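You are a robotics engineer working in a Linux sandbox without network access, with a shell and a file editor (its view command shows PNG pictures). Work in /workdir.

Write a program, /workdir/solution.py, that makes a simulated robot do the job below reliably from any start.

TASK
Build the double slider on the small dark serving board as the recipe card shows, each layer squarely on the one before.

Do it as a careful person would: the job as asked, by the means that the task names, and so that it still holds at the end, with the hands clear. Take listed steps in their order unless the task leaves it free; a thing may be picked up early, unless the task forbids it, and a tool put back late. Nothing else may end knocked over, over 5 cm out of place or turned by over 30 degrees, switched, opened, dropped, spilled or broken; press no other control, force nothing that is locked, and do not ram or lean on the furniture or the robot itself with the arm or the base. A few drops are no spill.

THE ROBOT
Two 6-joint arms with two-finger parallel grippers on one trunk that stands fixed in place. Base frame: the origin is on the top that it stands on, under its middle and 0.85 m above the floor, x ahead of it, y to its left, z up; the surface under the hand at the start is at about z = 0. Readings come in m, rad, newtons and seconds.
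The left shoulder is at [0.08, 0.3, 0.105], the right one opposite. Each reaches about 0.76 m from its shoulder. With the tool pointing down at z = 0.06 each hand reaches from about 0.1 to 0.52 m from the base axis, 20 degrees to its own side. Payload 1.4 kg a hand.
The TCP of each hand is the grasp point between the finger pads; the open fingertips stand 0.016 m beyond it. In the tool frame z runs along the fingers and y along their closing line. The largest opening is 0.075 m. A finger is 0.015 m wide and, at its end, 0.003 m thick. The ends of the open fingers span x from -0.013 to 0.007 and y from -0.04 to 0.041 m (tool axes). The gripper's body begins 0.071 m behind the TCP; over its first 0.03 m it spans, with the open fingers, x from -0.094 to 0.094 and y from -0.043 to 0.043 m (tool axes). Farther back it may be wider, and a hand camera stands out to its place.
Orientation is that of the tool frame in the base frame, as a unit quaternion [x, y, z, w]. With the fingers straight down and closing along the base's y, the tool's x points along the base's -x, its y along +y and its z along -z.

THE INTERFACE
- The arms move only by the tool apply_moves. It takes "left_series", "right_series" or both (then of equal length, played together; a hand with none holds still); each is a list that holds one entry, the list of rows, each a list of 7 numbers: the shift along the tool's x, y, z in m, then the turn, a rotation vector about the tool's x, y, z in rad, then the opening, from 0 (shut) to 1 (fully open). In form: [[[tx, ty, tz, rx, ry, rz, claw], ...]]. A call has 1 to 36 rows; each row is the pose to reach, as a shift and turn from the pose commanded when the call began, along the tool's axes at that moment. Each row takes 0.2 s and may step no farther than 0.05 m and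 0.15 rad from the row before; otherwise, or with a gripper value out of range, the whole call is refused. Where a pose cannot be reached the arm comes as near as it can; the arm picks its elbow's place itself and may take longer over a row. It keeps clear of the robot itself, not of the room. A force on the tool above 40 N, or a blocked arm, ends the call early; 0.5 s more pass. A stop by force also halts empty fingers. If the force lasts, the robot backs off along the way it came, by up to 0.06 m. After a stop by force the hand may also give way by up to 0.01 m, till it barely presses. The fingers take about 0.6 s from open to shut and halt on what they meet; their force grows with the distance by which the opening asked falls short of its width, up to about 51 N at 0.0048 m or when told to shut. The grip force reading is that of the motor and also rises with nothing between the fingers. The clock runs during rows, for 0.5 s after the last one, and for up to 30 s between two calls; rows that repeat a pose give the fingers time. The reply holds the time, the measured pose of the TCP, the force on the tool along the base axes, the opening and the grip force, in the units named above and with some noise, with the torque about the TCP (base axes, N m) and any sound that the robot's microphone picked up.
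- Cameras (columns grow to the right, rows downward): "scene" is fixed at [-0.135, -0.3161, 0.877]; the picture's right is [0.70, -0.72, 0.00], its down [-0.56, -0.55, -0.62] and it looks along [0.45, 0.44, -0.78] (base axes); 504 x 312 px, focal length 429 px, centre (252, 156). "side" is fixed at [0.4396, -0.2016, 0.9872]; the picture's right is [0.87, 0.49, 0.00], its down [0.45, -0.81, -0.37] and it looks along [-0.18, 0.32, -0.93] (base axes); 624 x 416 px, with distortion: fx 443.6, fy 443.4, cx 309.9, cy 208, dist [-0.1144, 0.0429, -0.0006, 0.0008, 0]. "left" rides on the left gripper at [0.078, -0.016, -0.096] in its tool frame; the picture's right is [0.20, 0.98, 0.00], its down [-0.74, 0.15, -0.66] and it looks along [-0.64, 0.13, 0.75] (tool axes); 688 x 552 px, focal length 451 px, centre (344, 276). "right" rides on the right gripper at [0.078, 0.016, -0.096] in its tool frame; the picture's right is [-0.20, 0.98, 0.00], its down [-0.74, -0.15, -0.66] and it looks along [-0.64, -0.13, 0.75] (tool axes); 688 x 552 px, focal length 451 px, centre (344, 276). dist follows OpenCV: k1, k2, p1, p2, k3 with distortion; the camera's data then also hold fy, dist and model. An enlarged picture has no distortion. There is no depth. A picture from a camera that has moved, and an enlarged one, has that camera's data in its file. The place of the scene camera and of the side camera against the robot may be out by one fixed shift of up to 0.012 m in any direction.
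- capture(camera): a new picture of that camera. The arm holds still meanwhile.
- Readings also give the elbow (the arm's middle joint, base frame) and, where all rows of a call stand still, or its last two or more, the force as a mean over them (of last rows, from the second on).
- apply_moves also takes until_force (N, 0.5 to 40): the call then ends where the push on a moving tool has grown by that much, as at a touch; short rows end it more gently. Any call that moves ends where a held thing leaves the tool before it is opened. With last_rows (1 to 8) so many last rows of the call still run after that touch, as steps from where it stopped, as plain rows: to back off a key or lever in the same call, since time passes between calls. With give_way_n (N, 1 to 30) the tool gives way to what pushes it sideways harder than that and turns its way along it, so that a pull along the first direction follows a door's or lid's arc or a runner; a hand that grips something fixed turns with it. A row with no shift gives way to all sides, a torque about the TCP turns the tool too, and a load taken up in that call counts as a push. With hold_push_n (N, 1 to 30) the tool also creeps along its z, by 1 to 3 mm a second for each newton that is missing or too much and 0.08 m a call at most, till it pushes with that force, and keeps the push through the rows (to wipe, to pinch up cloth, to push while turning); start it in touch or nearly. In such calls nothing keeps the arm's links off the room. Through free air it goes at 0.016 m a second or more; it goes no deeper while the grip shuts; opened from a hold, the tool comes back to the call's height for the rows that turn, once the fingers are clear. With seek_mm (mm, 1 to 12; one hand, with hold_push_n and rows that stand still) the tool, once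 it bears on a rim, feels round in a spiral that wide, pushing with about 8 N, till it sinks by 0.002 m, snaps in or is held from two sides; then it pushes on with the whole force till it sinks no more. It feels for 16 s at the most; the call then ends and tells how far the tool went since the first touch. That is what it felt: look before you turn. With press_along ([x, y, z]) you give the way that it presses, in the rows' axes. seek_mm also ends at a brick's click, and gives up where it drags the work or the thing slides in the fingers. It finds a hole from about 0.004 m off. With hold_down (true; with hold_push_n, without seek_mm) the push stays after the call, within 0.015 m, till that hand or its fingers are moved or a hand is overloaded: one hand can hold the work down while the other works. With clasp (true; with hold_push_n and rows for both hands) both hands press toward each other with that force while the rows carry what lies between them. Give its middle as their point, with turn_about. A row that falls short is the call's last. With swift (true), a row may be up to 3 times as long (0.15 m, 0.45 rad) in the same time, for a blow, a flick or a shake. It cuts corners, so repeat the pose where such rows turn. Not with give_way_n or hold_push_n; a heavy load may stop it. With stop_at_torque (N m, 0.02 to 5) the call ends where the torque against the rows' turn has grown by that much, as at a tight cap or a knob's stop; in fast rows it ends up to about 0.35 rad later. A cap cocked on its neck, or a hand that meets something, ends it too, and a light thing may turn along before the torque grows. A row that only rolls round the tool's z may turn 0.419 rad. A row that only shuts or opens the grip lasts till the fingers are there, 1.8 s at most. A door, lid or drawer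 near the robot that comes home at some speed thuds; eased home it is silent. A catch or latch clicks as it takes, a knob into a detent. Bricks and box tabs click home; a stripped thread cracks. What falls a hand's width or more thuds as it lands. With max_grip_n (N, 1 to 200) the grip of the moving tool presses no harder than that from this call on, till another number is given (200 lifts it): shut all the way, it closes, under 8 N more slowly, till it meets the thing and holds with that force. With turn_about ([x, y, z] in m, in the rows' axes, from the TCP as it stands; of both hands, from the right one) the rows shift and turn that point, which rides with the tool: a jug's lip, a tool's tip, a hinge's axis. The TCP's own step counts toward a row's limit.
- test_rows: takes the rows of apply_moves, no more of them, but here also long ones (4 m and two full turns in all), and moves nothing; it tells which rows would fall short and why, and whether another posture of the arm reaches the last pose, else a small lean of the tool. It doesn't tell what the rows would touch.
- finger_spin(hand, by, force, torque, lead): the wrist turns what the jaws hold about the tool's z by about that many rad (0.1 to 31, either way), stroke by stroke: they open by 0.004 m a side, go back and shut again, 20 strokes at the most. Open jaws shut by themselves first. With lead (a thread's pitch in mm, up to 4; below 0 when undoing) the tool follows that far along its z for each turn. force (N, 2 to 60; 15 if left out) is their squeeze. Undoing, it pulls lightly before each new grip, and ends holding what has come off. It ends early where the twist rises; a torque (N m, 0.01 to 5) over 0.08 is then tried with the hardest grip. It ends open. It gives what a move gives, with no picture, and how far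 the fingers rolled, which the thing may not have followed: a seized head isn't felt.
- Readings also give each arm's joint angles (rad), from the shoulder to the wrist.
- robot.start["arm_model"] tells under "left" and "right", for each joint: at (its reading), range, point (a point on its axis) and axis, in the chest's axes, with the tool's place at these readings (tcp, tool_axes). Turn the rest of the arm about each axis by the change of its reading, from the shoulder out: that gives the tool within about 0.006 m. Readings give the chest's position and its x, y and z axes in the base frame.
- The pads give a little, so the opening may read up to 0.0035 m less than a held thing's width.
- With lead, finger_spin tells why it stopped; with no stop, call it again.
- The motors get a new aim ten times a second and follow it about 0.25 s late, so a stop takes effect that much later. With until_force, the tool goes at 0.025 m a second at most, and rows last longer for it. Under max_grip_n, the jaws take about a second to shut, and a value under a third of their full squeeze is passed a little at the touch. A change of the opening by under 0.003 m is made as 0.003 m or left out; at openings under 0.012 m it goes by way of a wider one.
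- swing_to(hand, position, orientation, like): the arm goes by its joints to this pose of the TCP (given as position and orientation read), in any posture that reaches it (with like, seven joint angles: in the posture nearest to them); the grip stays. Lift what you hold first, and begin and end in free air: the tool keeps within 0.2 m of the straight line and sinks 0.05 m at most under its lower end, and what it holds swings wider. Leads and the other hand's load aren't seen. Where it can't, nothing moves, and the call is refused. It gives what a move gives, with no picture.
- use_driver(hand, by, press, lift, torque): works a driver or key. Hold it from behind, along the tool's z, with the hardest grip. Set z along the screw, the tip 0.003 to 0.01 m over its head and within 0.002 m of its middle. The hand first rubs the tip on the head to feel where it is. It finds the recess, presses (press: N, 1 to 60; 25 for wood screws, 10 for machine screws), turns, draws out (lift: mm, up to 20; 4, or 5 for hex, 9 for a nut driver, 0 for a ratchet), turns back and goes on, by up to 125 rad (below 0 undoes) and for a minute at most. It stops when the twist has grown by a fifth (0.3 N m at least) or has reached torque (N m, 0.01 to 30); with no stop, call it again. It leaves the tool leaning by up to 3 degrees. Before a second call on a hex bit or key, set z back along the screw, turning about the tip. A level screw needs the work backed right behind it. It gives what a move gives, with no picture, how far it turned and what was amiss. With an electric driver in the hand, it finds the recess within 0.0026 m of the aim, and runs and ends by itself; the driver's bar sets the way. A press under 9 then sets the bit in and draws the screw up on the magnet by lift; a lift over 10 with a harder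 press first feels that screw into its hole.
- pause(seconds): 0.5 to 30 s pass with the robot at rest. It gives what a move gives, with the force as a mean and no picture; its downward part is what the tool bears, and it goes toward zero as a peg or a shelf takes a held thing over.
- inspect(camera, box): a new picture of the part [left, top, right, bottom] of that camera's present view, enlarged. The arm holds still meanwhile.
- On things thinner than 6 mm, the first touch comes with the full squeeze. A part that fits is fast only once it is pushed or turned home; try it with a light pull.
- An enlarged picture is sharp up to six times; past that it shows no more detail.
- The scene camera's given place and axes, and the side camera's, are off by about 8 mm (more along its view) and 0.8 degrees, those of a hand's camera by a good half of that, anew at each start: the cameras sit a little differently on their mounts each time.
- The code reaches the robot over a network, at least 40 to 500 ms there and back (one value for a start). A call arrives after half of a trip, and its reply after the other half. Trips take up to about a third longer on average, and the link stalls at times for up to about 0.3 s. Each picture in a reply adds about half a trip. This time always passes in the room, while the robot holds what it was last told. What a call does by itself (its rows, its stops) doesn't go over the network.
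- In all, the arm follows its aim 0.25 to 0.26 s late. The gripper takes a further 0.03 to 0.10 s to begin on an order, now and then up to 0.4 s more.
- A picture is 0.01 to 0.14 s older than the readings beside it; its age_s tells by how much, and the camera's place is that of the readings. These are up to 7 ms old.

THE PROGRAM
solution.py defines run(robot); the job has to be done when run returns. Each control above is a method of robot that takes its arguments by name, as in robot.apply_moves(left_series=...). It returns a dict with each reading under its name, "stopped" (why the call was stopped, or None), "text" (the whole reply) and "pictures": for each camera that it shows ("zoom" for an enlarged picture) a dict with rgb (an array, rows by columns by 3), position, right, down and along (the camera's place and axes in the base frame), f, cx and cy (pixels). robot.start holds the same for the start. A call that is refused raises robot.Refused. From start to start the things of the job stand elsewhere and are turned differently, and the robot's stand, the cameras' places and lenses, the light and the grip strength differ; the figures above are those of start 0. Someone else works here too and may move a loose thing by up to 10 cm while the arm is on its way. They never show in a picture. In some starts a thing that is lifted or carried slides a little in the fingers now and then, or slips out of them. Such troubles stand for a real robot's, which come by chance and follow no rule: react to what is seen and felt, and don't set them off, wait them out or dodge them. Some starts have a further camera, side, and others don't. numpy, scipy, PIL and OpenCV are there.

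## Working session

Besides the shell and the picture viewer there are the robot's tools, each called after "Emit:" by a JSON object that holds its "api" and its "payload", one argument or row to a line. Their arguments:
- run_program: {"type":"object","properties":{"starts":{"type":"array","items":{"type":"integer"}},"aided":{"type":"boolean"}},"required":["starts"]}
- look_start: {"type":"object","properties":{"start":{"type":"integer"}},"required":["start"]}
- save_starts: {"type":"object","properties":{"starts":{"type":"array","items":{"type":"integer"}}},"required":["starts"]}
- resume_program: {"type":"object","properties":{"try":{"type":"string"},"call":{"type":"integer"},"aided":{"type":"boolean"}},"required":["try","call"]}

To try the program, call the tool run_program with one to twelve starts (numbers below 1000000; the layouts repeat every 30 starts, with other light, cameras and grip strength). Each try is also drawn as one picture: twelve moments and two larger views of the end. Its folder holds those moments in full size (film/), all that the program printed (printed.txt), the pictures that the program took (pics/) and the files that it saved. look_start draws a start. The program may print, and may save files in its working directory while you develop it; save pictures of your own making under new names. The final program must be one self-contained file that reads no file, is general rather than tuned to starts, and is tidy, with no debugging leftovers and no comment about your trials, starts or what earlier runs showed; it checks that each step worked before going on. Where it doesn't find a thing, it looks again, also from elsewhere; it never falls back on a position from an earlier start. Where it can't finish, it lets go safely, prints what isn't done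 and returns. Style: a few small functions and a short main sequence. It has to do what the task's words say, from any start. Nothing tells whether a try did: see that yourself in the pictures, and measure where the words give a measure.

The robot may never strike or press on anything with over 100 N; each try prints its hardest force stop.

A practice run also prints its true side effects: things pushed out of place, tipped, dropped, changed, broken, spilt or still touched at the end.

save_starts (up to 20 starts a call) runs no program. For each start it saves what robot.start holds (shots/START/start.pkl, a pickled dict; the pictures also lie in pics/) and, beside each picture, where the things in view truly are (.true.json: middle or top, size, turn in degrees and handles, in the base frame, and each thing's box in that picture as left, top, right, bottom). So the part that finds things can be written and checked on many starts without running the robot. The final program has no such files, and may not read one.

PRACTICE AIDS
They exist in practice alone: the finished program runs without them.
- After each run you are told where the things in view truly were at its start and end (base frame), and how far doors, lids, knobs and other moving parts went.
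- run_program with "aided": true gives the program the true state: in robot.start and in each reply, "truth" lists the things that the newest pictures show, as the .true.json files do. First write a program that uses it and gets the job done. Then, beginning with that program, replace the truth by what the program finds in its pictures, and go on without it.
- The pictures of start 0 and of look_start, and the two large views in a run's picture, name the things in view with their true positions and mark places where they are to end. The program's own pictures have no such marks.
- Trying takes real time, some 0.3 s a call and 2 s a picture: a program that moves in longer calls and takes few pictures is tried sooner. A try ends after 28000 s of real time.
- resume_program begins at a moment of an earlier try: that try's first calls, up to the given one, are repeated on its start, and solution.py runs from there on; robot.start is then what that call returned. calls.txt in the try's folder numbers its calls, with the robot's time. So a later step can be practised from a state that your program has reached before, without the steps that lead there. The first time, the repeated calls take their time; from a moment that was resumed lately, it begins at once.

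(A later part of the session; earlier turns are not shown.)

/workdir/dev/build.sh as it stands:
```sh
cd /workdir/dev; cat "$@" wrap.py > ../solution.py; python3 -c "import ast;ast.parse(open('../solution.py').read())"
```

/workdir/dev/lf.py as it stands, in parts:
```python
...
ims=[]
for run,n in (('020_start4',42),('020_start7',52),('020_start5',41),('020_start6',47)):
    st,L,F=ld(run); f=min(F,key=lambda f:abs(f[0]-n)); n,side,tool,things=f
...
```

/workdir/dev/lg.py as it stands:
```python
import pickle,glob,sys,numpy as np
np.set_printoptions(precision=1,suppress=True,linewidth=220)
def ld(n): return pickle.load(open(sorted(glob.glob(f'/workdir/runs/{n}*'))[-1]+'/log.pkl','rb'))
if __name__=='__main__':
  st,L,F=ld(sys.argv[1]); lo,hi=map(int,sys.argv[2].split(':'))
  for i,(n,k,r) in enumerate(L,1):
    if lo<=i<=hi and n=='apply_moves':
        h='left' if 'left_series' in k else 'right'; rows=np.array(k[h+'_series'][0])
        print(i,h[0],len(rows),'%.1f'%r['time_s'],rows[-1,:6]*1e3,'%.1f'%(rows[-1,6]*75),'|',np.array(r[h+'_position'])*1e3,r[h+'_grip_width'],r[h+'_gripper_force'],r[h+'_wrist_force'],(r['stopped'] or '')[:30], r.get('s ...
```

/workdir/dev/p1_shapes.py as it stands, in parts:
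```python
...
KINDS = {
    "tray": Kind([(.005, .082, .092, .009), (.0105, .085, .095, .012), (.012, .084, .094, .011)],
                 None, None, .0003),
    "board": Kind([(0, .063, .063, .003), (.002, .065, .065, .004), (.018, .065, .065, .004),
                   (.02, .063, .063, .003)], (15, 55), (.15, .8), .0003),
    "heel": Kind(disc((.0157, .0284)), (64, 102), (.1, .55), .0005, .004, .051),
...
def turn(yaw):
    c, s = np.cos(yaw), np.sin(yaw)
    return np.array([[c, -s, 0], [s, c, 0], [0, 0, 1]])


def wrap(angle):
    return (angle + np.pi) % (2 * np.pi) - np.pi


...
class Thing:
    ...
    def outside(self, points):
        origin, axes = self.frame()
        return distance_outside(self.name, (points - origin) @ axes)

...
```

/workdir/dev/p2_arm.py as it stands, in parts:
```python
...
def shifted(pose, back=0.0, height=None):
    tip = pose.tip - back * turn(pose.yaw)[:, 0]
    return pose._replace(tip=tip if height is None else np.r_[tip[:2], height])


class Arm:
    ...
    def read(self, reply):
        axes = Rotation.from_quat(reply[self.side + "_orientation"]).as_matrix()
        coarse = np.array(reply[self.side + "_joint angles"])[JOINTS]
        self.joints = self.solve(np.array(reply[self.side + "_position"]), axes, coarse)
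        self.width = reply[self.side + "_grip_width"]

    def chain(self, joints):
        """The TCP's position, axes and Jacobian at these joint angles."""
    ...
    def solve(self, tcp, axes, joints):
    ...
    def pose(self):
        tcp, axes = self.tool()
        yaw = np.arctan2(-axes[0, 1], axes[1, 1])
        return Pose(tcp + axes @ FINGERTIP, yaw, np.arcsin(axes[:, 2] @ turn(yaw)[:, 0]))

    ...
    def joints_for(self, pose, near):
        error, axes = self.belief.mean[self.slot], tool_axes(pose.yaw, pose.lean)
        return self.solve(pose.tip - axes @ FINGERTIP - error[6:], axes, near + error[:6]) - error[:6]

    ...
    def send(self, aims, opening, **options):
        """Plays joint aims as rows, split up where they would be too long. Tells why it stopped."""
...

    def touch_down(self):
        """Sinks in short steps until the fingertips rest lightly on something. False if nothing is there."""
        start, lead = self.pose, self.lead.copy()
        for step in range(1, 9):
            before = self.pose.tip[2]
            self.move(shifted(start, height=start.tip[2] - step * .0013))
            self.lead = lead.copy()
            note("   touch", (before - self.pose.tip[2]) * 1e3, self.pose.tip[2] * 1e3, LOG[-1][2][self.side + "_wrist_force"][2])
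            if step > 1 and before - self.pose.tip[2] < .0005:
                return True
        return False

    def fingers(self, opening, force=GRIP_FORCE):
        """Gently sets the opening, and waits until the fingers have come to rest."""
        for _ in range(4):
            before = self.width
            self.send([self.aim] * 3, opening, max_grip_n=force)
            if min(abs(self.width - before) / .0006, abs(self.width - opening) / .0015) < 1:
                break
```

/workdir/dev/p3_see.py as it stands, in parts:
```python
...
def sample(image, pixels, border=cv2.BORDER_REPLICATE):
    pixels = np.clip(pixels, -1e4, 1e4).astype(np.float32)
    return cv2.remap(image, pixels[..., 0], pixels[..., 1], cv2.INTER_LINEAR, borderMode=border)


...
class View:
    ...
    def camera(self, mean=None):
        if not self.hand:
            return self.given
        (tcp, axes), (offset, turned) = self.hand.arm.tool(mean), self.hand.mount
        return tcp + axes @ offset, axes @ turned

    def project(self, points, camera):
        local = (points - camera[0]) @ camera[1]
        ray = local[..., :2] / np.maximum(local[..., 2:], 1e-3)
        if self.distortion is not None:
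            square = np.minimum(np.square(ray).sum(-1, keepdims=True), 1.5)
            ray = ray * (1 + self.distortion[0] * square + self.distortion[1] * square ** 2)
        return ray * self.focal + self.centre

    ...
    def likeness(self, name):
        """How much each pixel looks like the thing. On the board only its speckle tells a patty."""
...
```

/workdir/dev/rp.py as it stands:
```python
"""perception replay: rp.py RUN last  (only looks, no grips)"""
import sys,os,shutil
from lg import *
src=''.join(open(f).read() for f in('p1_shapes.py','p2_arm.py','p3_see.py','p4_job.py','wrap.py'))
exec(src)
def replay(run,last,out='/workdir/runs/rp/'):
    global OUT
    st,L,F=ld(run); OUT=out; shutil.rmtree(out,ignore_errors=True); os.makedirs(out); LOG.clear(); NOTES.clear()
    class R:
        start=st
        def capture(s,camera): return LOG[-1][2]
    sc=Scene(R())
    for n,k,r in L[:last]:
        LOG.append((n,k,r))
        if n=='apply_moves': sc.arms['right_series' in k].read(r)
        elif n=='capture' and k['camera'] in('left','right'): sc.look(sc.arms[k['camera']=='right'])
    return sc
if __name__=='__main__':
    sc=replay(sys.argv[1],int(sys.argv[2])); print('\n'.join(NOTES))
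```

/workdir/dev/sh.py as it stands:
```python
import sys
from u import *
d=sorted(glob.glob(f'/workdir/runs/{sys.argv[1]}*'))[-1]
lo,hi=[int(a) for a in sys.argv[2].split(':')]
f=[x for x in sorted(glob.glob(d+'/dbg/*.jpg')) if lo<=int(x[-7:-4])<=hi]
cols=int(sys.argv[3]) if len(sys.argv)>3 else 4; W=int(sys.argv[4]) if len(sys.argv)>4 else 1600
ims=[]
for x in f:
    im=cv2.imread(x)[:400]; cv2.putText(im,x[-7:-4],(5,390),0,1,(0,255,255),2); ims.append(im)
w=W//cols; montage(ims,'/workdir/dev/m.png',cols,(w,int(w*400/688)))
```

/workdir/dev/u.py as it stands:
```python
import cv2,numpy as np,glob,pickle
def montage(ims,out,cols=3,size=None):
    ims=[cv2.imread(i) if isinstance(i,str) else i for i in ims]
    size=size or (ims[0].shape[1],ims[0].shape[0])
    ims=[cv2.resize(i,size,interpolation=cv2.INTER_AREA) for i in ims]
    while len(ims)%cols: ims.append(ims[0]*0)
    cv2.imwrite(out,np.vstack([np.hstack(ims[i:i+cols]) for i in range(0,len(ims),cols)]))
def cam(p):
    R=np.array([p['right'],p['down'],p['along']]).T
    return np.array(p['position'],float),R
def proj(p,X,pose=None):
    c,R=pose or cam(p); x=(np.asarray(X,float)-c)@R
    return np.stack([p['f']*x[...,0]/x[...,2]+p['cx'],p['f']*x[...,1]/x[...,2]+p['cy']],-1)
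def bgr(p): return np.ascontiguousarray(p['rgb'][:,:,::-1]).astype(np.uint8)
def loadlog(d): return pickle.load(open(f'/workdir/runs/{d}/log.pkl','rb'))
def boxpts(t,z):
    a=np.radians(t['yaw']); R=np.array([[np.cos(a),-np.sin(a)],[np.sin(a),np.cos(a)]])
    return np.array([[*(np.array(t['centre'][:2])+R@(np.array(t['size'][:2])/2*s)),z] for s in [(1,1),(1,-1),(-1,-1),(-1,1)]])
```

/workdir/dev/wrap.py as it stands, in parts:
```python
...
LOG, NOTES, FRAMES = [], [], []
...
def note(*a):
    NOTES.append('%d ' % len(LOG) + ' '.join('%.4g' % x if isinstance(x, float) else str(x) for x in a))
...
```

Emit:
{"api": "run_program", "payload": {
  "starts": [4,5,7],
  "aided": true
}}

```text
start 4: the program ran to its end; ended at 39 s after 21 calls; force stops 0; side effects: slider cold tray is still touched; picture: runs/021_start4/film.png
truly, at the start (base frame, m): slider heel middle [0.287, -0.218, 0.012]; lettuce leaf middle [0.319, 0.177, 0.013], its own corners [[0.296, 0.204, 0.013], [0.293, 0.154, 0.013], [0.34, 0.151, 0.013], [0.344, 0.199, 0.013]], 100% lying open; tomato slice middle [0.229, 0.184, 0.017]; slider patty middle [0.286, -0.298, 0.011]; slider patty middle [0.377, -0.297, 0.01]; cheddar slice middle [0.223, 0.104, 0.013], its own corners [[0.199, 0.132, 0.013], [0.195, 0.079, 0.013], [0.248, 0.075, 0.013], [0.252, 0.128, 0.013]], 100% lying open; cheddar slice middle [0.313, 0.097, 0.013], its own corners [[0.287, 0.124, 0.013], [0.286, 0.071, 0.013], [0.34, 0.07, 0.013], [0.34, 0.124, 0.013]], 100% lying open; slider crown middle [0.377, -0.221, 0.015]; serving board middle [0.303, -0.07, 0.01], turned -90.0 degrees; bun tray middle [0.331, -0.258, 0.006], turned -92.0 degrees; garnish tray middle [0.271, 0.14, 0.006], turned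 -94.0 degrees; recipe card middle [0.572, -0.108, 0.133], turned -82.0 degrees
truly, at the end (base frame, m): slider heel middle [0.287, -0.218, 0.012]; lettuce leaf middle [0.319, 0.177, 0.013], its own corners [[0.296, 0.204, 0.013], [0.293, 0.154, 0.013], [0.34, 0.151, 0.013], [0.344, 0.199, 0.013]], 100% lying open; tomato slice middle [0.229, 0.184, 0.017]; slider patty middle [0.286, -0.298, 0.011]; slider patty middle [0.377, -0.297, 0.01]; cheddar slice middle [0.223, 0.104, 0.013], its own corners [[0.199, 0.132, 0.013], [0.195, 0.079, 0.013], [0.248, 0.075, 0.013], [0.252, 0.128, 0.013]], 100% lying open; cheddar slice middle [0.313, 0.097, 0.013], its own corners [[0.287, 0.124, 0.013], [0.286, 0.071, 0.013], [0.34, 0.07, 0.013], [0.34, 0.124, 0.013]], 100% lying open; slider crown middle [0.377, -0.221, 0.015]; serving board middle [0.303, -0.07, 0.01], turned -90.0 degrees; garnish tray middle [0.271, 0.14, 0.006], turned -94.0 degrees; bun tray middle [0.331, -0.258, 0.006], turned -92.0 degrees; recipe card middle [0.572, -0.108, 0.133], turned -82.0 degrees
^^^^^^^^
  File "solution.py", line 1024, in trial
    note('X', food.name, grip, ok, touched, (arm.pose.tip - aim().tip) * 1e3, T(), tr(robot, 'garnish', at.tip))
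                                                                                   ~~^^^^^^^^^^^^^^^^^^^^^^^^^^
  File "solution.py", line 1010, in tr
    return t and '%s top %d %s %s' % ([round(1e3*v) for v in t['centre']], round(1e3*t['top_z']), [round(1e3*c[2]) for c in t.get('own_corners', [])], t.get('lies_open'))
                                                                                     ~^^^^^^^^^
KeyError: 'top_z'

start 5: the program ran to its end; ended at 38 s after 21 calls; force stops 0; side effects: slider cold tray is still touched; picture: runs/021_start5/film.png
truly, at the start (base frame, m): slider heel middle [0.244, -0.22, 0.012]; lettuce leaf middle [0.307, 0.169, 0.013], its own corners [[0.287, 0.198, 0.013], [0.28, 0.148, 0.013], [0.327, 0.142, 0.013], [0.334, 0.19, 0.013]], 100% lying open; tomato slice middle [0.218, 0.182, 0.017]; slider patty middle [0.254, -0.3, 0.011]; slider patty middle [0.344, -0.286, 0.01]; cheddar slice middle [0.207, 0.103, 0.013], its own corners [[0.185, 0.132, 0.013], [0.177, 0.08, 0.013], [0.23, 0.072, 0.013], [0.237, 0.125, 0.013]], 100% lying open; cheddar slice middle [0.296, 0.09, 0.013], its own corners [[0.272, 0.118, 0.013], [0.268, 0.066, 0.013], [0.321, 0.062, 0.013], [0.325, 0.115, 0.013]], 100% lying open; slider crown middle [0.334, -0.211, 0.015]; serving board middle [0.303, -0.07, 0.01], turned -90.0 degrees; bun tray middle [0.293, -0.254, 0.006], turned -84.0 degrees; garnish tray middle [0.257, 0.136, 0.006], turned -98.0 degrees; recipe card middle [0.559, -0.052, 0.133], turned -95.0 degrees
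truly, at the end (base frame, m): slider heel middle [0.244, -0.22, 0.012]; lettuce leaf middle [0.307, 0.169, 0.013], its own corners [[0.287, 0.198, 0.013], [0.28, 0.148, 0.013], [0.327, 0.142, 0.013], [0.334, 0.19, 0.013]], 100% lying open; tomato slice middle [0.218, 0.182, 0.017]; slider patty middle [0.254, -0.3, 0.011]; slider patty middle [0.344, -0.286, 0.01]; cheddar slice middle [0.207, 0.103, 0.013], its own corners [[0.185, 0.132, 0.013], [0.177, 0.08, 0.013], [0.23, 0.072, 0.013], [0.237, 0.125, 0.013]], 100% lying open; cheddar slice middle [0.296, 0.09, 0.013], its own corners [[0.272, 0.118, 0.013], [0.268, 0.066, 0.013], [0.321, 0.062, 0.013], [0.325, 0.115, 0.013]], 100% lying open; slider crown middle [0.334, -0.211, 0.015]; serving board middle [0.303, -0.07, 0.01], turned -90.0 degrees; garnish tray middle [0.257, 0.136, 0.006], turned -98.0 degrees; bun tray middle [0.293, -0.254, 0.006], turned -84.0 degrees; recipe card middle [0.559, -0.052, 0.133], turned -95.0 degrees
^^^^^^^^
  File "solution.py", line 1024, in trial
    note('X', food.name, grip, ok, touched, (arm.pose.tip - aim().tip) * 1e3, T(), tr(robot, 'garnish', at.tip))
                                                                                   ~~^^^^^^^^^^^^^^^^^^^^^^^^^^
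  File "solution.py", line 1010, in tr
    return t and '%s top %d %s %s' % ([round(1e3*v) for v in t['centre']], round(1e3*t['top_z']), [round(1e3*c[2]) for c in t.get('own_corners', [])], t.get('lies_open'))
                                                                                     ~^^^^^^^^^
KeyError: 'top_z'

start 7: the program ran to its end; ended at 30 s after 17 calls; force stops 0; side effects: none; picture: runs/021_start7/film.png
truly, at the start (base frame, m): slider heel middle [0.278, -0.222, 0.012]; lettuce leaf middle [0.317, 0.185, 0.013], its own corners [[0.292, 0.21, 0.013], [0.294, 0.159, 0.013], [0.342, 0.161, 0.013], [0.34, 0.21, 0.013]], 100% lying open; tomato slice middle [0.228, 0.182, 0.017]; slider patty middle [0.277, -0.303, 0.011]; slider patty middle [0.369, -0.301, 0.01]; cheddar slice middle [0.23, 0.102, 0.013], its own corners [[0.202, 0.128, 0.013], [0.204, 0.075, 0.013], [0.257, 0.076, 0.013], [0.256, 0.13, 0.013]], 100% lying open; cheddar slice middle [0.32, 0.105, 0.013], its own corners [[0.291, 0.129, 0.013], [0.296, 0.076, 0.013], [0.349, 0.081, 0.013], [0.344, 0.134, 0.013]], 100% lying open; slider crown middle [0.369, -0.225, 0.015]; serving board middle [0.274, -0.064, 0.01], turned 104.0 degrees; bun tray middle [0.322, -0.263, 0.006], turned -92.0 degrees; garnish tray middle [0.274, 0.144, 0.006], turned -88.0 degrees; recipe card middle [0.653, -0.033, 0.133], turned -90.0 degrees
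truly, at the end (base frame, m): slider heel middle [0.278, -0.222, 0.012]; lettuce leaf middle [0.317, 0.185, 0.013], its own corners [[0.292, 0.21, 0.013], [0.294, 0.159, 0.013], [0.342, 0.161, 0.013], [0.34, 0.21, 0.013]], 100% lying open; tomato slice middle [0.228, 0.182, 0.017]; slider patty middle [0.277, -0.303, 0.011]; slider patty middle [0.369, -0.301, 0.01]; cheddar slice middle [0.23, 0.102, 0.013], its own corners [[0.202, 0.128, 0.013], [0.204, 0.075, 0.013], [0.257, 0.076, 0.013], [0.256, 0.13, 0.013]], 100% lying open; cheddar slice middle [0.32, 0.105, 0.013], its own corners [[0.291, 0.129, 0.013], [0.296, 0.076, 0.013], [0.349, 0.081, 0.013], [0.344, 0.134, 0.013]], 100% lying open; slider crown middle [0.369, -0.225, 0.015]; serving board middle [0.274, -0.064, 0.01], turned 104.0 degrees; garnish tray middle [0.274, 0.144, 0.006], turned -88.0 degrees; bun tray middle [0.322, -0.263, 0.006], turned -92.0 degrees; recipe card middle [0.653, -0.033, 0.133], turned -90.0 degrees
^^^^^^^^
  File "solution.py", line 1024, in trial
    note('X', food.name, grip, ok, touched, (arm.pose.tip - aim().tip) * 1e3, T(), tr(robot, 'garnish', at.tip))
                                                                                   ~~^^^^^^^^^^^^^^^^^^^^^^^^^^
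  File "solution.py", line 1010, in tr
    return t and '%s top %d %s %s' % ([round(1e3*v) for v in t['centre']], round(1e3*t['top_z']), [round(1e3*c[2]) for c in t.get('own_corners', [])], t.get('lies_open'))
                                                                                     ~^^^^^^^^^
KeyError: 'top_z'
```

```bash
cd /workdir/dev && for r in ../runs/021*; do echo == $r; grep " X\|Error" $r/notes.txt | cut -c1-170 | sed 's/  */ /g; s/, /,/g'; done; grep touch ../runs/021_start4/notes.txt | head -16
```

```text
== ../runs/021_start4
KeyError: 'top_z'
== ../runs/021_start5
KeyError: 'top_z'
== ../runs/021_start7
KeyError: 'top_z'
19    touch 0.9164 14.81 3.1
20    touch 0.5161 14.29 5.4
21    touch 0.06855 14.22 6.1
    note('X', food.name, grip, ok, touched, (arm.pose.tip - aim().tip) * 1e3, T(), tr(robot, 'garnish', at.tip))
```

```bash
cd /workdir/dev && grep "touch\|miss" ../runs/021_start[57]/notes.txt | cut -c9-; python3 lg.py 021_start7 12:17 | cut -c1-150; sed -i "s/t\['top_z'\]/t.get('top_z', 0)/" x5.py; sh build.sh p1_shapes.py p2_arm.py p3_see.py p4_job.py x5.py
```

```text
021_start5/notes.txt:10   miss 0.012 [-3.7 -0.2 -0.2]
021_start5/notes.txt:14   miss 0.012 [-0.5 -0.8  0.1]
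021_start5/notes.txt:16   miss 0 [-0.1 -0.   1.1]
021_start5/notes.txt:17    touch 1.827 15.75 2.4
021_start5/notes.txt:18    touch 0.5946 15.15 3
021_start5/notes.txt:19    touch 1.499 13.65 3
021_start5/notes.txt:20    touch 0.7814 12.87 4.4
021_start5/notes.txt:21    touch 0.02344 12.85 6.5
021_start5/notes.txt:    note('X', food.name, grip, ok, touched, (arm.pose.tip - aim().tip) * 1e3, T(), tr(robot, 'garnish', at.tip))
021_start7/notes.txt:11   miss 0.012 [-1.6  0.2 -0.6]
021_start7/notes.txt:14   miss 0 [ 0.1 -0.4  0.3]
021_start7/notes.txt:15    touch 1.258 15.56 -0.7
021_start7/notes.txt:16    touch 1.92 13.64 1.5
021_start7/notes.txt:17    touch 0.1924 13.45 -0.6
021_start7/notes.txt:    note('X', food.name, grip, ok, touched, (arm.pose.tip - aim().tip) * 1e3, T(), tr(robot, 'garnish', at.tip))
12 l 5 22.3 [ 4.7 -9.9 27.3 54.4 32.9 -3. ] 74.0 | [316.3 193.6  29.9] 0.0751 0.1 [0.2, 1.9, 4.0]  
13 l 4 23.8 [ -5.1   8.1  -6.4 -25.  -15.1   0.8] 74.0 | [317.7 192.7  30.1] 0.0751 0.0 [-6.0, 4.1, -0.3]  
15 l 4 27.2 [ -3.   -1.6   1.8  12.4 -16.4  -0.1] 74.0 | [317.3 192.   29.4] 0.0751 0.2 [-4.0, 4.0, -0.7]  
16 l 4 28.6 [ 8.1 -6.   6.3 12.6 33.4 -5.7] 74.0 | [316.4 193.2  27.5] 0.0751 0.0 [1.7, 0.2, 1.5]  
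17 l 4 30.1 [ -8.    5.9  -4.1 -12.7 -33.5   1. ] 74.0 | [316.9 192.2  27.3] 0.0751 0.1 [-5.0, 3.2, -0.6]  
```

```bash
cd /workdir/dev && python3 - <<'EOF'
s=open('p2_arm.py').read()
a,b=s.index('    def touch_down'),s.index('    def fingers(')
s=s[:a]+'''    def touch_down(self):
        """Sinks in short steps until the fingertips rest lightly on something. False if nothing is there."""
        heights = [self.pose.tip[2]]
        step = self.joints_for(shifted(self.pose, height=heights[0] - .0012), self.joints) - self.joints
        aim = np.where(np.abs(step) > .0004, self.joints + np.where(step > 0, self.lead[1], self.lead[0]), self.aim)
        for count in range(1, 11):
            self.send([aim + count * step], self.opening)
            heights.append(self.pose.tip[2])
            if count > 2 and heights[-3] - heights[-1] < .0008:
                note("   touch", np.array(heights) * 1e3, LOG[-1][2][self.side + "_wrist_force"][2])
                return True
        return False

'''+s[b:]
open('p2_arm.py','w').write(s)
EOF
sh build.sh p1_shapes.py p2_arm.py p3_see.py p4_job.py x5.py
```

```text
(no output)
```

Emit:
{"api": "run_program", "payload": {
  "starts": [7],
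  "aided": true
}}

```text
start 7: the program ran to its end; ended at 328 s after 171 calls; force stops 0; side effects: none; picture: runs/022_start7/film.png
truly, at the start (base frame, m): slider heel middle [0.278, -0.222, 0.012]; lettuce leaf middle [0.317, 0.185, 0.013], its own corners [[0.292, 0.21, 0.013], [0.294, 0.159, 0.013], [0.342, 0.161, 0.013], [0.34, 0.21, 0.013]], 100% lying open; tomato slice middle [0.228, 0.182, 0.017]; slider patty middle [0.277, -0.303, 0.011]; slider patty middle [0.369, -0.301, 0.01]; cheddar slice middle [0.23, 0.102, 0.013], its own corners [[0.202, 0.128, 0.013], [0.204, 0.075, 0.013], [0.257, 0.076, 0.013], [0.256, 0.13, 0.013]], 100% lying open; cheddar slice middle [0.32, 0.105, 0.013], its own corners [[0.291, 0.129, 0.013], [0.296, 0.076, 0.013], [0.349, 0.081, 0.013], [0.344, 0.134, 0.013]], 100% lying open; slider crown middle [0.369, -0.225, 0.015]; serving board middle [0.274, -0.064, 0.01], turned 104.0 degrees; bun tray middle [0.322, -0.263, 0.006], turned -92.0 degrees; garnish tray middle [0.274, 0.144, 0.006], turned -88.0 degrees; recipe card middle [0.653, -0.033, 0.133], turned -90.0 degrees
truly, at the end (base frame, m): slider heel middle [0.278, -0.222, 0.012]; lettuce leaf middle [0.322, 0.182, 0.014], its own corners [[0.296, 0.205, 0.013], [0.301, 0.155, 0.012], [0.346, 0.159, 0.012], [0.343, 0.208, 0.013]], 100% lying open; tomato slice middle [0.226, 0.182, 0.017]; slider patty middle [0.277, -0.303, 0.011]; slider patty middle [0.369, -0.301, 0.01]; cheddar slice middle [0.229, 0.102, 0.014], its own corners [[0.202, 0.127, 0.013], [0.204, 0.074, 0.013], [0.257, 0.076, 0.013], [0.255, 0.129, 0.013]], 100% lying open; cheddar slice middle [0.319, 0.106, 0.013], its own corners [[0.29, 0.129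, 0.013], [0.296, 0.077, 0.013], [0.349, 0.082, 0.013], [0.343, 0.135, 0.013]], 100% lying open; slider crown middle [0.369, -0.225, 0.015]; serving board middle [0.274, -0.064, 0.01], turned 104.0 degrees; garnish tray middle [0.273, 0.144, 0.006], turned -88.0 degrees; bun tray middle [0.322, -0.263, 0.006], turned -92.0 degrees; recipe card middle [0.653, -0.033, 0.133], turned -90.0 degrees
```

```bash
cd /workdir/dev && for r in ../runs/022*; do echo == $r; grep " X\|Error\|touch" $r/notes.txt | cut -c1-170 | sed 's/  */ /g; s/, /,/g; s/top 0 \[\] None//'; done
```

```text
== ../runs/022_start7
20 touch [16.7 15.9 15.9 14.7 13.6 13.6 13.7] 0.8
20 X lettuce 0.024 True True [-1.4 1.5 -2.8] [317,185,13] top 14 [13,13,13,13] 1.0 [274,144,6] 
21 X closed 0.0237 [321,182,27] top 43 [23,16,17,26] 0.51 [273,144,6] 
27 X lifted 0.0237 [318,181,72] top 88 [67,61,62,70] 0.55 | [318,179,73] top 89 [68,61,63,71] 0.59
30 X left [318,181,29] top 45 [24,18,19,28] 0.58 | [318,184,13] top 14 [13,13,12,13] 1.0
49 touch [17.3 16.7 15.8 14.6 13.1 11.7 11.6 11.5] 6.5
49 X cheddar 0.026 True True [ 0.9 -0.3 -5. ] [229,102,13] top 13 [13,13,13,13] 1.0 [273,144,6] 
50 X closed 0.0263 [231,103,25] top 36 [15,17,16,15] 0.6 [273,144,6] 
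56 X lifted 0.0263 [230,103,72] top 83 [61,64,62,62] 0.58 | [229,100,75] top 85 [64,66,65,64] 0.59
59 X left [229,104,27] top 38 [16,19,18,17] 0.58 | [229,104,13] top 13 [13,13,13,13] 1.0
75 touch [16.5 15.6 14.7 13.2 13.2 13.1] 5.4
75 X lettuce 0.021 True True [-0.1 0.8 -3.4] [318,184,13] top 14 [13,13,12,13] 1.0 [273,144,6] 
76 X closed 0.0196 [317,180,29] top 49 [27,16,15,28] 0.49 [274,144,6] 
82 X lifted 0.0196 [320,178,75] top 95 [73,62,61,74] 0.48 | [319,176,74] top 94 [72,61,60,73] 0.45
87 X left [320,176,32] top 51 [30,19,18,30] 0.5 | [320,180,13] top 16 [13,12,12,13] 1.0
105 touch [16.8 15.9 14.5 13.9 13.1 12.2 12.1 12.1] 7.7
105 X cheddar 0.022 True True [-0.2 -0. -4.4] [230,104,13] top 13 [13,13,13,13] 1.0 [274,144,6] 
106 X closed 0.0226 [227,104,25] top 36 [15,16,15,15] 0.53 [275,144,6] 
112 X lifted 0.0222 [229,103,72] top 84 [62,63,62,62] 0.51 | [228,101,74] top 85 [63,64,64,63] 0.54
115 X left [229,102,27] top 38 [17,18,17,16] 0.53 | [230,102,13] top 14 [13,13,13,13] 1.0
134 touch [16.4 16.1 14.9 14.5 13.3 13.3 13.5] 0.2
134 X lettuce 0.018 True True [-0.3 1.5 -3. ] [321,180,13] top 16 [13,12,12,13] 1.0 [275,144,6] 
135 X closed 0.0166 [326,181,27] top 44 [15,23,21,19] 0.44 [273,144,6] 
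141 X lifted 0.0166 [322,181,74] top 91 [61,70,68,66] 0.45 | [321,179,75] top 92 [61,70,69,66] 0.45
144 X left [318,183,29] top 46 [16,25,24,21] 0.43 | [322,182,14] top 18 [13,12,12,13] 1.0
160 touch [16. 15.2 14. 13.1 12.4 12.3] 6.3
160 X cheddar 0.018 True True [ 0.6 -0. -4.2] [228,101,13] top 14 [13,13,13,13] 1.0 [273,144,6] 
161 X closed 0.0174 [228,103,28] top 43 [14,20,20,14] 0.43 [273,144,6] 
167 X lifted 0.017 [228,104,75] top 91 [62,67,68,61] 0.42 | [226,101,75] top 91 [61,67,68,61] 0.44
170 X left [229,103,29] top 45 [16,22,22,15] 0.4 | [229,102,14] top 16 [13,13,13,13] 1.0
```

```bash
cd /workdir/dev && cat > jt.py <<'EOF'
import sys
from lg import *
st,L,F=ld(sys.argv[1])
for rng in sys.argv[2:]:
  lo,hi=map(int,rng.split(':')); last=None
  for i,(n,k,r) in enumerate(L,1):
    if lo<=i<=hi and n=='apply_moves':
        h='left' if 'left_series' in k else 'right'; q=np.array(r[h+'_joint angles'])[[0,1,3,4,5,6]]
        print(i,np.array(k[h+'_series'][0])[-1,:6]*1e3,(q-last)*1e3 if last is not None else '',np.array(r[h+'_position'])*1e3,r[h+'_wrist_force'],r[h+'_wrist_torque']); last=q
EOF
python3 jt.py 022_start7 12:21 127:135 42:50| cut -c1-170; python3 sh.py 022_start7 13:31 3 1500
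```

```text
13 [ 4.5 -9.4 26.4 51.9 31.5 -0.6]  [317.6 193.2  29.9] [0.8, 0.5, 3.8] [-0.01, 0.12, -0.07]
15 [ -1.    3.8  -4.7   7.9 -19.7   4.4] [-5.  4.  0.  3. -2. -2.] [317.4 194.2  29.2] [-5.1, 1.6, -0.3] [0.02, -0.03, 0.05]
16 [-0.   0.2  1.1  4.8 -0.2 -0.2] [ 0.  0. -1.  0. -1. -2.] [317.5 194.2  29.2] [-4.8, 2.0, 0.1] [0.05, -0.11, 0.04]
17 [-0.   0.2  1.1  4.8 -0.2 -0.2] [ 0.  5.  0.  0. -2.  0.] [317.  193.9  28. ] [-5.2, 1.4, -0.7] [0.02, -0.06, 0.05]
18 [-0.   0.2  1.1  4.8 -0.2 -0.2] [ 0.  5. -2.  2. -2. -1.] [316.7 194.2  27. ] [-6.8, 2.3, -0.3] [0.01, -0.13, 0.03]
19 [-0.   0.2  1.1  4.8 -0.2 -0.2] [-2.  4. -3.  5.  0.  0.] [316.8 194.1  27.1] [-6.8, 1.3, 0.5] [0.04, -0.18, 0.05]
20 [-0.   0.2  1.1  4.8 -0.2 -0.2] [ 0.  2. -4.  2.  0.  0.] [316.9 194.   27.2] [-6.6, 2.3, 0.8] [0.02, -0.24, 0.01]
21 [0. 0. 0. 0. 0. 0.] [-2.  7. -9. -4.  0. -6.] [320.1 193.2  26.7] [-2.6, 0.5, 1.8] [0.06, -0.09, 0.0]
127 [  0.   -0.9   0.4   0.1  -0.2 -18. ]  [322.  188.8  30. ] [1.6, 0.3, 3.2] [0.06, 0.06, -0.05]
129 [ 0.8  5.2 -6.3 -2.4 -2.5  1.1] [-3.  0. -2.  1.  0.  0.] [322.4 190.1  29.8] [-5.4, 2.7, -0.9] [0.03, -0.09, -0.01]
130 [-0.   0.2  1.1  4.9 -0.2 -0.2] [-2.  7.  0.  2.  0.  0.] [322.  190.2  28.7] [-7.1, 3.6, -0.8] [-0.01, -0.05, 0.04]
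131 [-0.   0.2  1.1  4.9 -0.2 -0.2] [ 0.  0. -2. -2. -3.  0.] [321.9 189.9  28.3] [-4.9, 2.4, -0.2] [0.03, -0.11, 0.03]
132 [-0.   0.2  1.1  4.9 -0.2 -0.2] [ 0.  7.  0.  2. -2. -4.] [321.3 189.7  27.1] [-6.5, 2.6, -0.6] [0.02, -0.1, 0.01]
133 [-0.   0.2  1.1  4.9 -0.2 -0.2] [ 0.  5. -7.  7.  0.  0.] [321.5 189.5  27.2] [-7.0, 2.7, 0.6] [0.04, -0.2, -0.01]
134 [-0.   0.2  1.2  4.9 -0.2 -0.2] [ 0.  5. -7.  7.  0.  0.] [321.7 189.4  27.5] [-7.4, 2.2, 0.2] [0.0, -0.21, 0.04]
135 [0. 0. 0. 0. 0. 0.] [-2.  7. -8. -5.  2. -5.] [325.4 188.7  26.7] [-4.8, 1.0, 1.7] [0.07, -0.15, 0.02]
43 [ 3.3 -2.   6.8  5.9  7.3 -0.5]  [233.5 115.4  33.1] [-0.7, -0.1, 2.8] [0.1, 0.0, 0.05]
44 [-0.   0.1  1.2  0.4 -0.  -0. ] [ 0.  0.  5. -2.  0. -2.] [232.7 116.3  32.2] [-1.2, 0.1, 2.4] [0.11, 0.0, 0.07]
45 [ 0.   0.1  1.2  0.4 -0.  -0. ] [ 0.  2.  2. -5.  0. -2.] [232.9 116.5  31. ] [0.3, -1.1, 3.1] [0.16, -0.01, 0.01]
46 [ 0.   0.1  1.2  0.4 -0.  -0. ] [ 0.  7.  2. -4.  0.  0.] [233.  116.1  29.6] [-0.5, -1.2, 2.7] [0.09, -0.02, 0.05]
47 [ 0.   0.1  1.2  0.4 -0.  -0. ] [ 0.  0.  3. -5.  0.  0.] [232.9 116.1  28.2] [-0.1, -0.5, 3.3] [0.1, 0.0, 0.06]
48 [ 0.   0.1  1.2  0.4 -0.  -0. ] [0. 0. 0. 0. 0. 0.] [232.8 115.9  28.1] [-1.7, 0.8, 5.1] [-0.04, -0.15, 0.05]
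49 [ 0.   0.1  1.2  0.4 -0.  -0. ] [0. 0. 0. 0. 0. 0.] [232.7 115.9  28. ] [-0.6, -0.6, 6.5] [-0.03, -0.19, -0.01]
50 [0. 0. 0. 0. 0. 0.] [ 0.  0.  0. -4.  2.  0.] [233.5 115.6  27.9] [-0.4, -1.0, 6.1] [0.0, -0.05, 0.01]
```

View /workdir/dev/m.png

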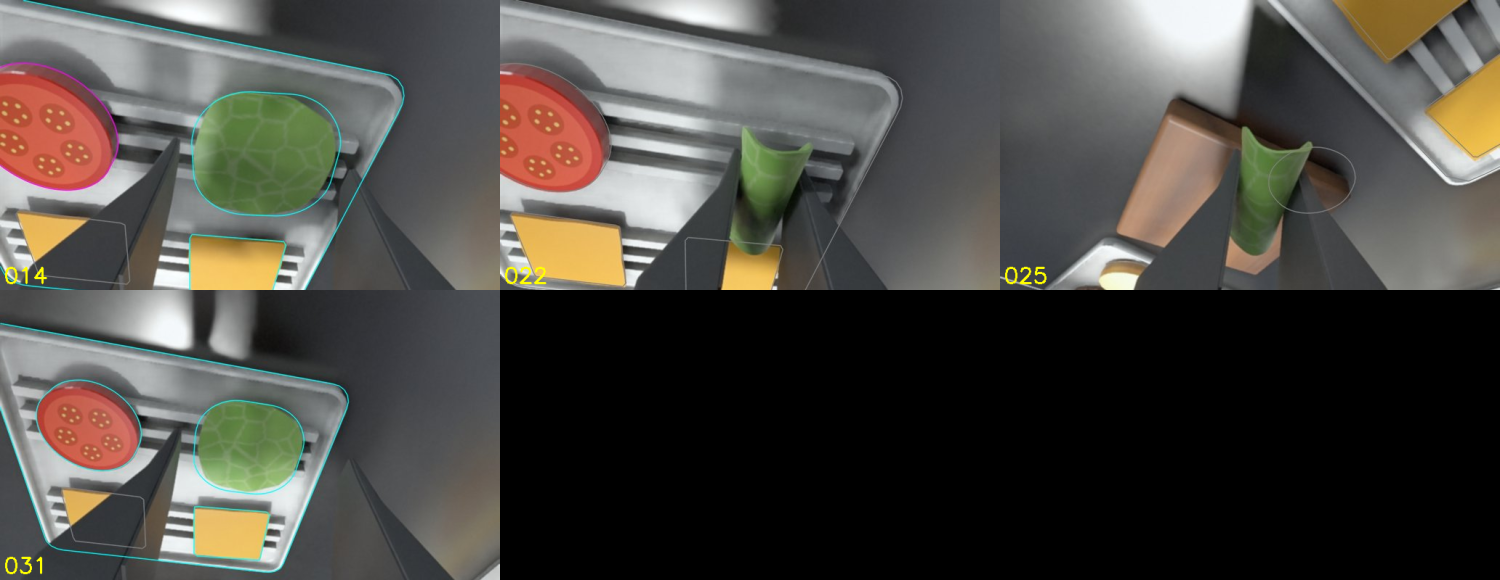

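```bash
cd /workdir/dev && python3 - <<'EOF'
s=open('p2_arm.py').read()
s=s.replace("step = self.joints_for(shifted(self.pose, height=heights[0] - .0012), self.joints) - self.joints","step = np.linalg.solve(self.chain(self.joints)[2], [0, 0, -.0012, 0, 0, 0])")
open('p2_arm.py','w').write(s)
EOF
cat > ls.py <<'EOF'
import rp
from rp import *
# leaf outline measured with the camera fitted on the other things only
KINDS['lettuce']=KINDS['lettuce']._replace(rough=.01)
for run,last in (('021_start4',18),('021_start5',16),('021_start7',14),('020_start4',46),('020_start6',46),('020_start7',55),('020_start5',44)):
    st,L,F=ld(run); res=[]
    def debug(world,view,support,gone={}):
        t=world.foods[1]
        if t.lost or t not in support or support[t][1]<.95 or view.hand.arm.side!='left': return
        s=np.arange(-.045,.045,.0002); g=np.stack(np.meshgrid(-s,-s,[0.0135],indexing='ij'),-1)[:,:,0]
        tray=[x for x in world.trays if not x.lost and x.outside(t.position)<0]
        if not tray: return
        yaw=min(tray[0].yaw+np.array([1,-1])*np.pi/2,key=lambda y:abs(wrap(y)))
        m=(sample(view.likeness('lettuce'),view.project(t.position*[1,1,0]+g@turn(yaw).T,view.camera()))>.5).astype(np.uint8)
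        cn=max(cv2.findContours(m,0,1)[0],key=len)[:,0]*.2
        w=[np.ptp(cn@[np.cos(a),np.sin(a)]) for a in np.radians([0,22,45,67,90,112,135,157])]
        res.append(w)
    rp.debug=debug
    sc=replay(run,last); print(run,len(res),np.median(res,0),np.array(res)[:,0])
EOF
python3 ls.py
```

```text
021_start4 5 [64.6 66.1 68.3 65.1 63.6 65.7 69.3 66.5] [66.2 64.6 64.6 64.6 64.6]
021_start5 5 [64.4 65.7 68.2 64.9 62.6 65.  68.4 66. ] [64.4 63.8 63.8 64.4 64.4]
021_start7 4 [64.4 65.9 68.  65.  62.8 65.2 68.7 66.2] [64.6 64.  64.4 64.4]
020_start4 3 [64.  66.  68.6 66.1 64.2 66.  69.  66. ] [65.  63.8 64. ]
numpy/_core/fromnumeric.py:3860: RuntimeWarning: Mean of empty slice.
  return _methods._mean(a, axis=axis, dtype=dtype,
numpy/_core/_methods.py:144: RuntimeWarning: invalid value encountered in scalar divide
  ret = ret.dtype.type(ret / rcount)
Traceback (most recent call last):
  File "/workdir/dev/ls.py", line 19, in <module>
    sc=replay(run,last); print(run,len(res),np.median(res,0),np.array(res)[:,0])
                                                             ~~~~~~~~~~~~~^^^^^
IndexError: too many indices for array: array is 1-dimensional, but 2 were indexed
```

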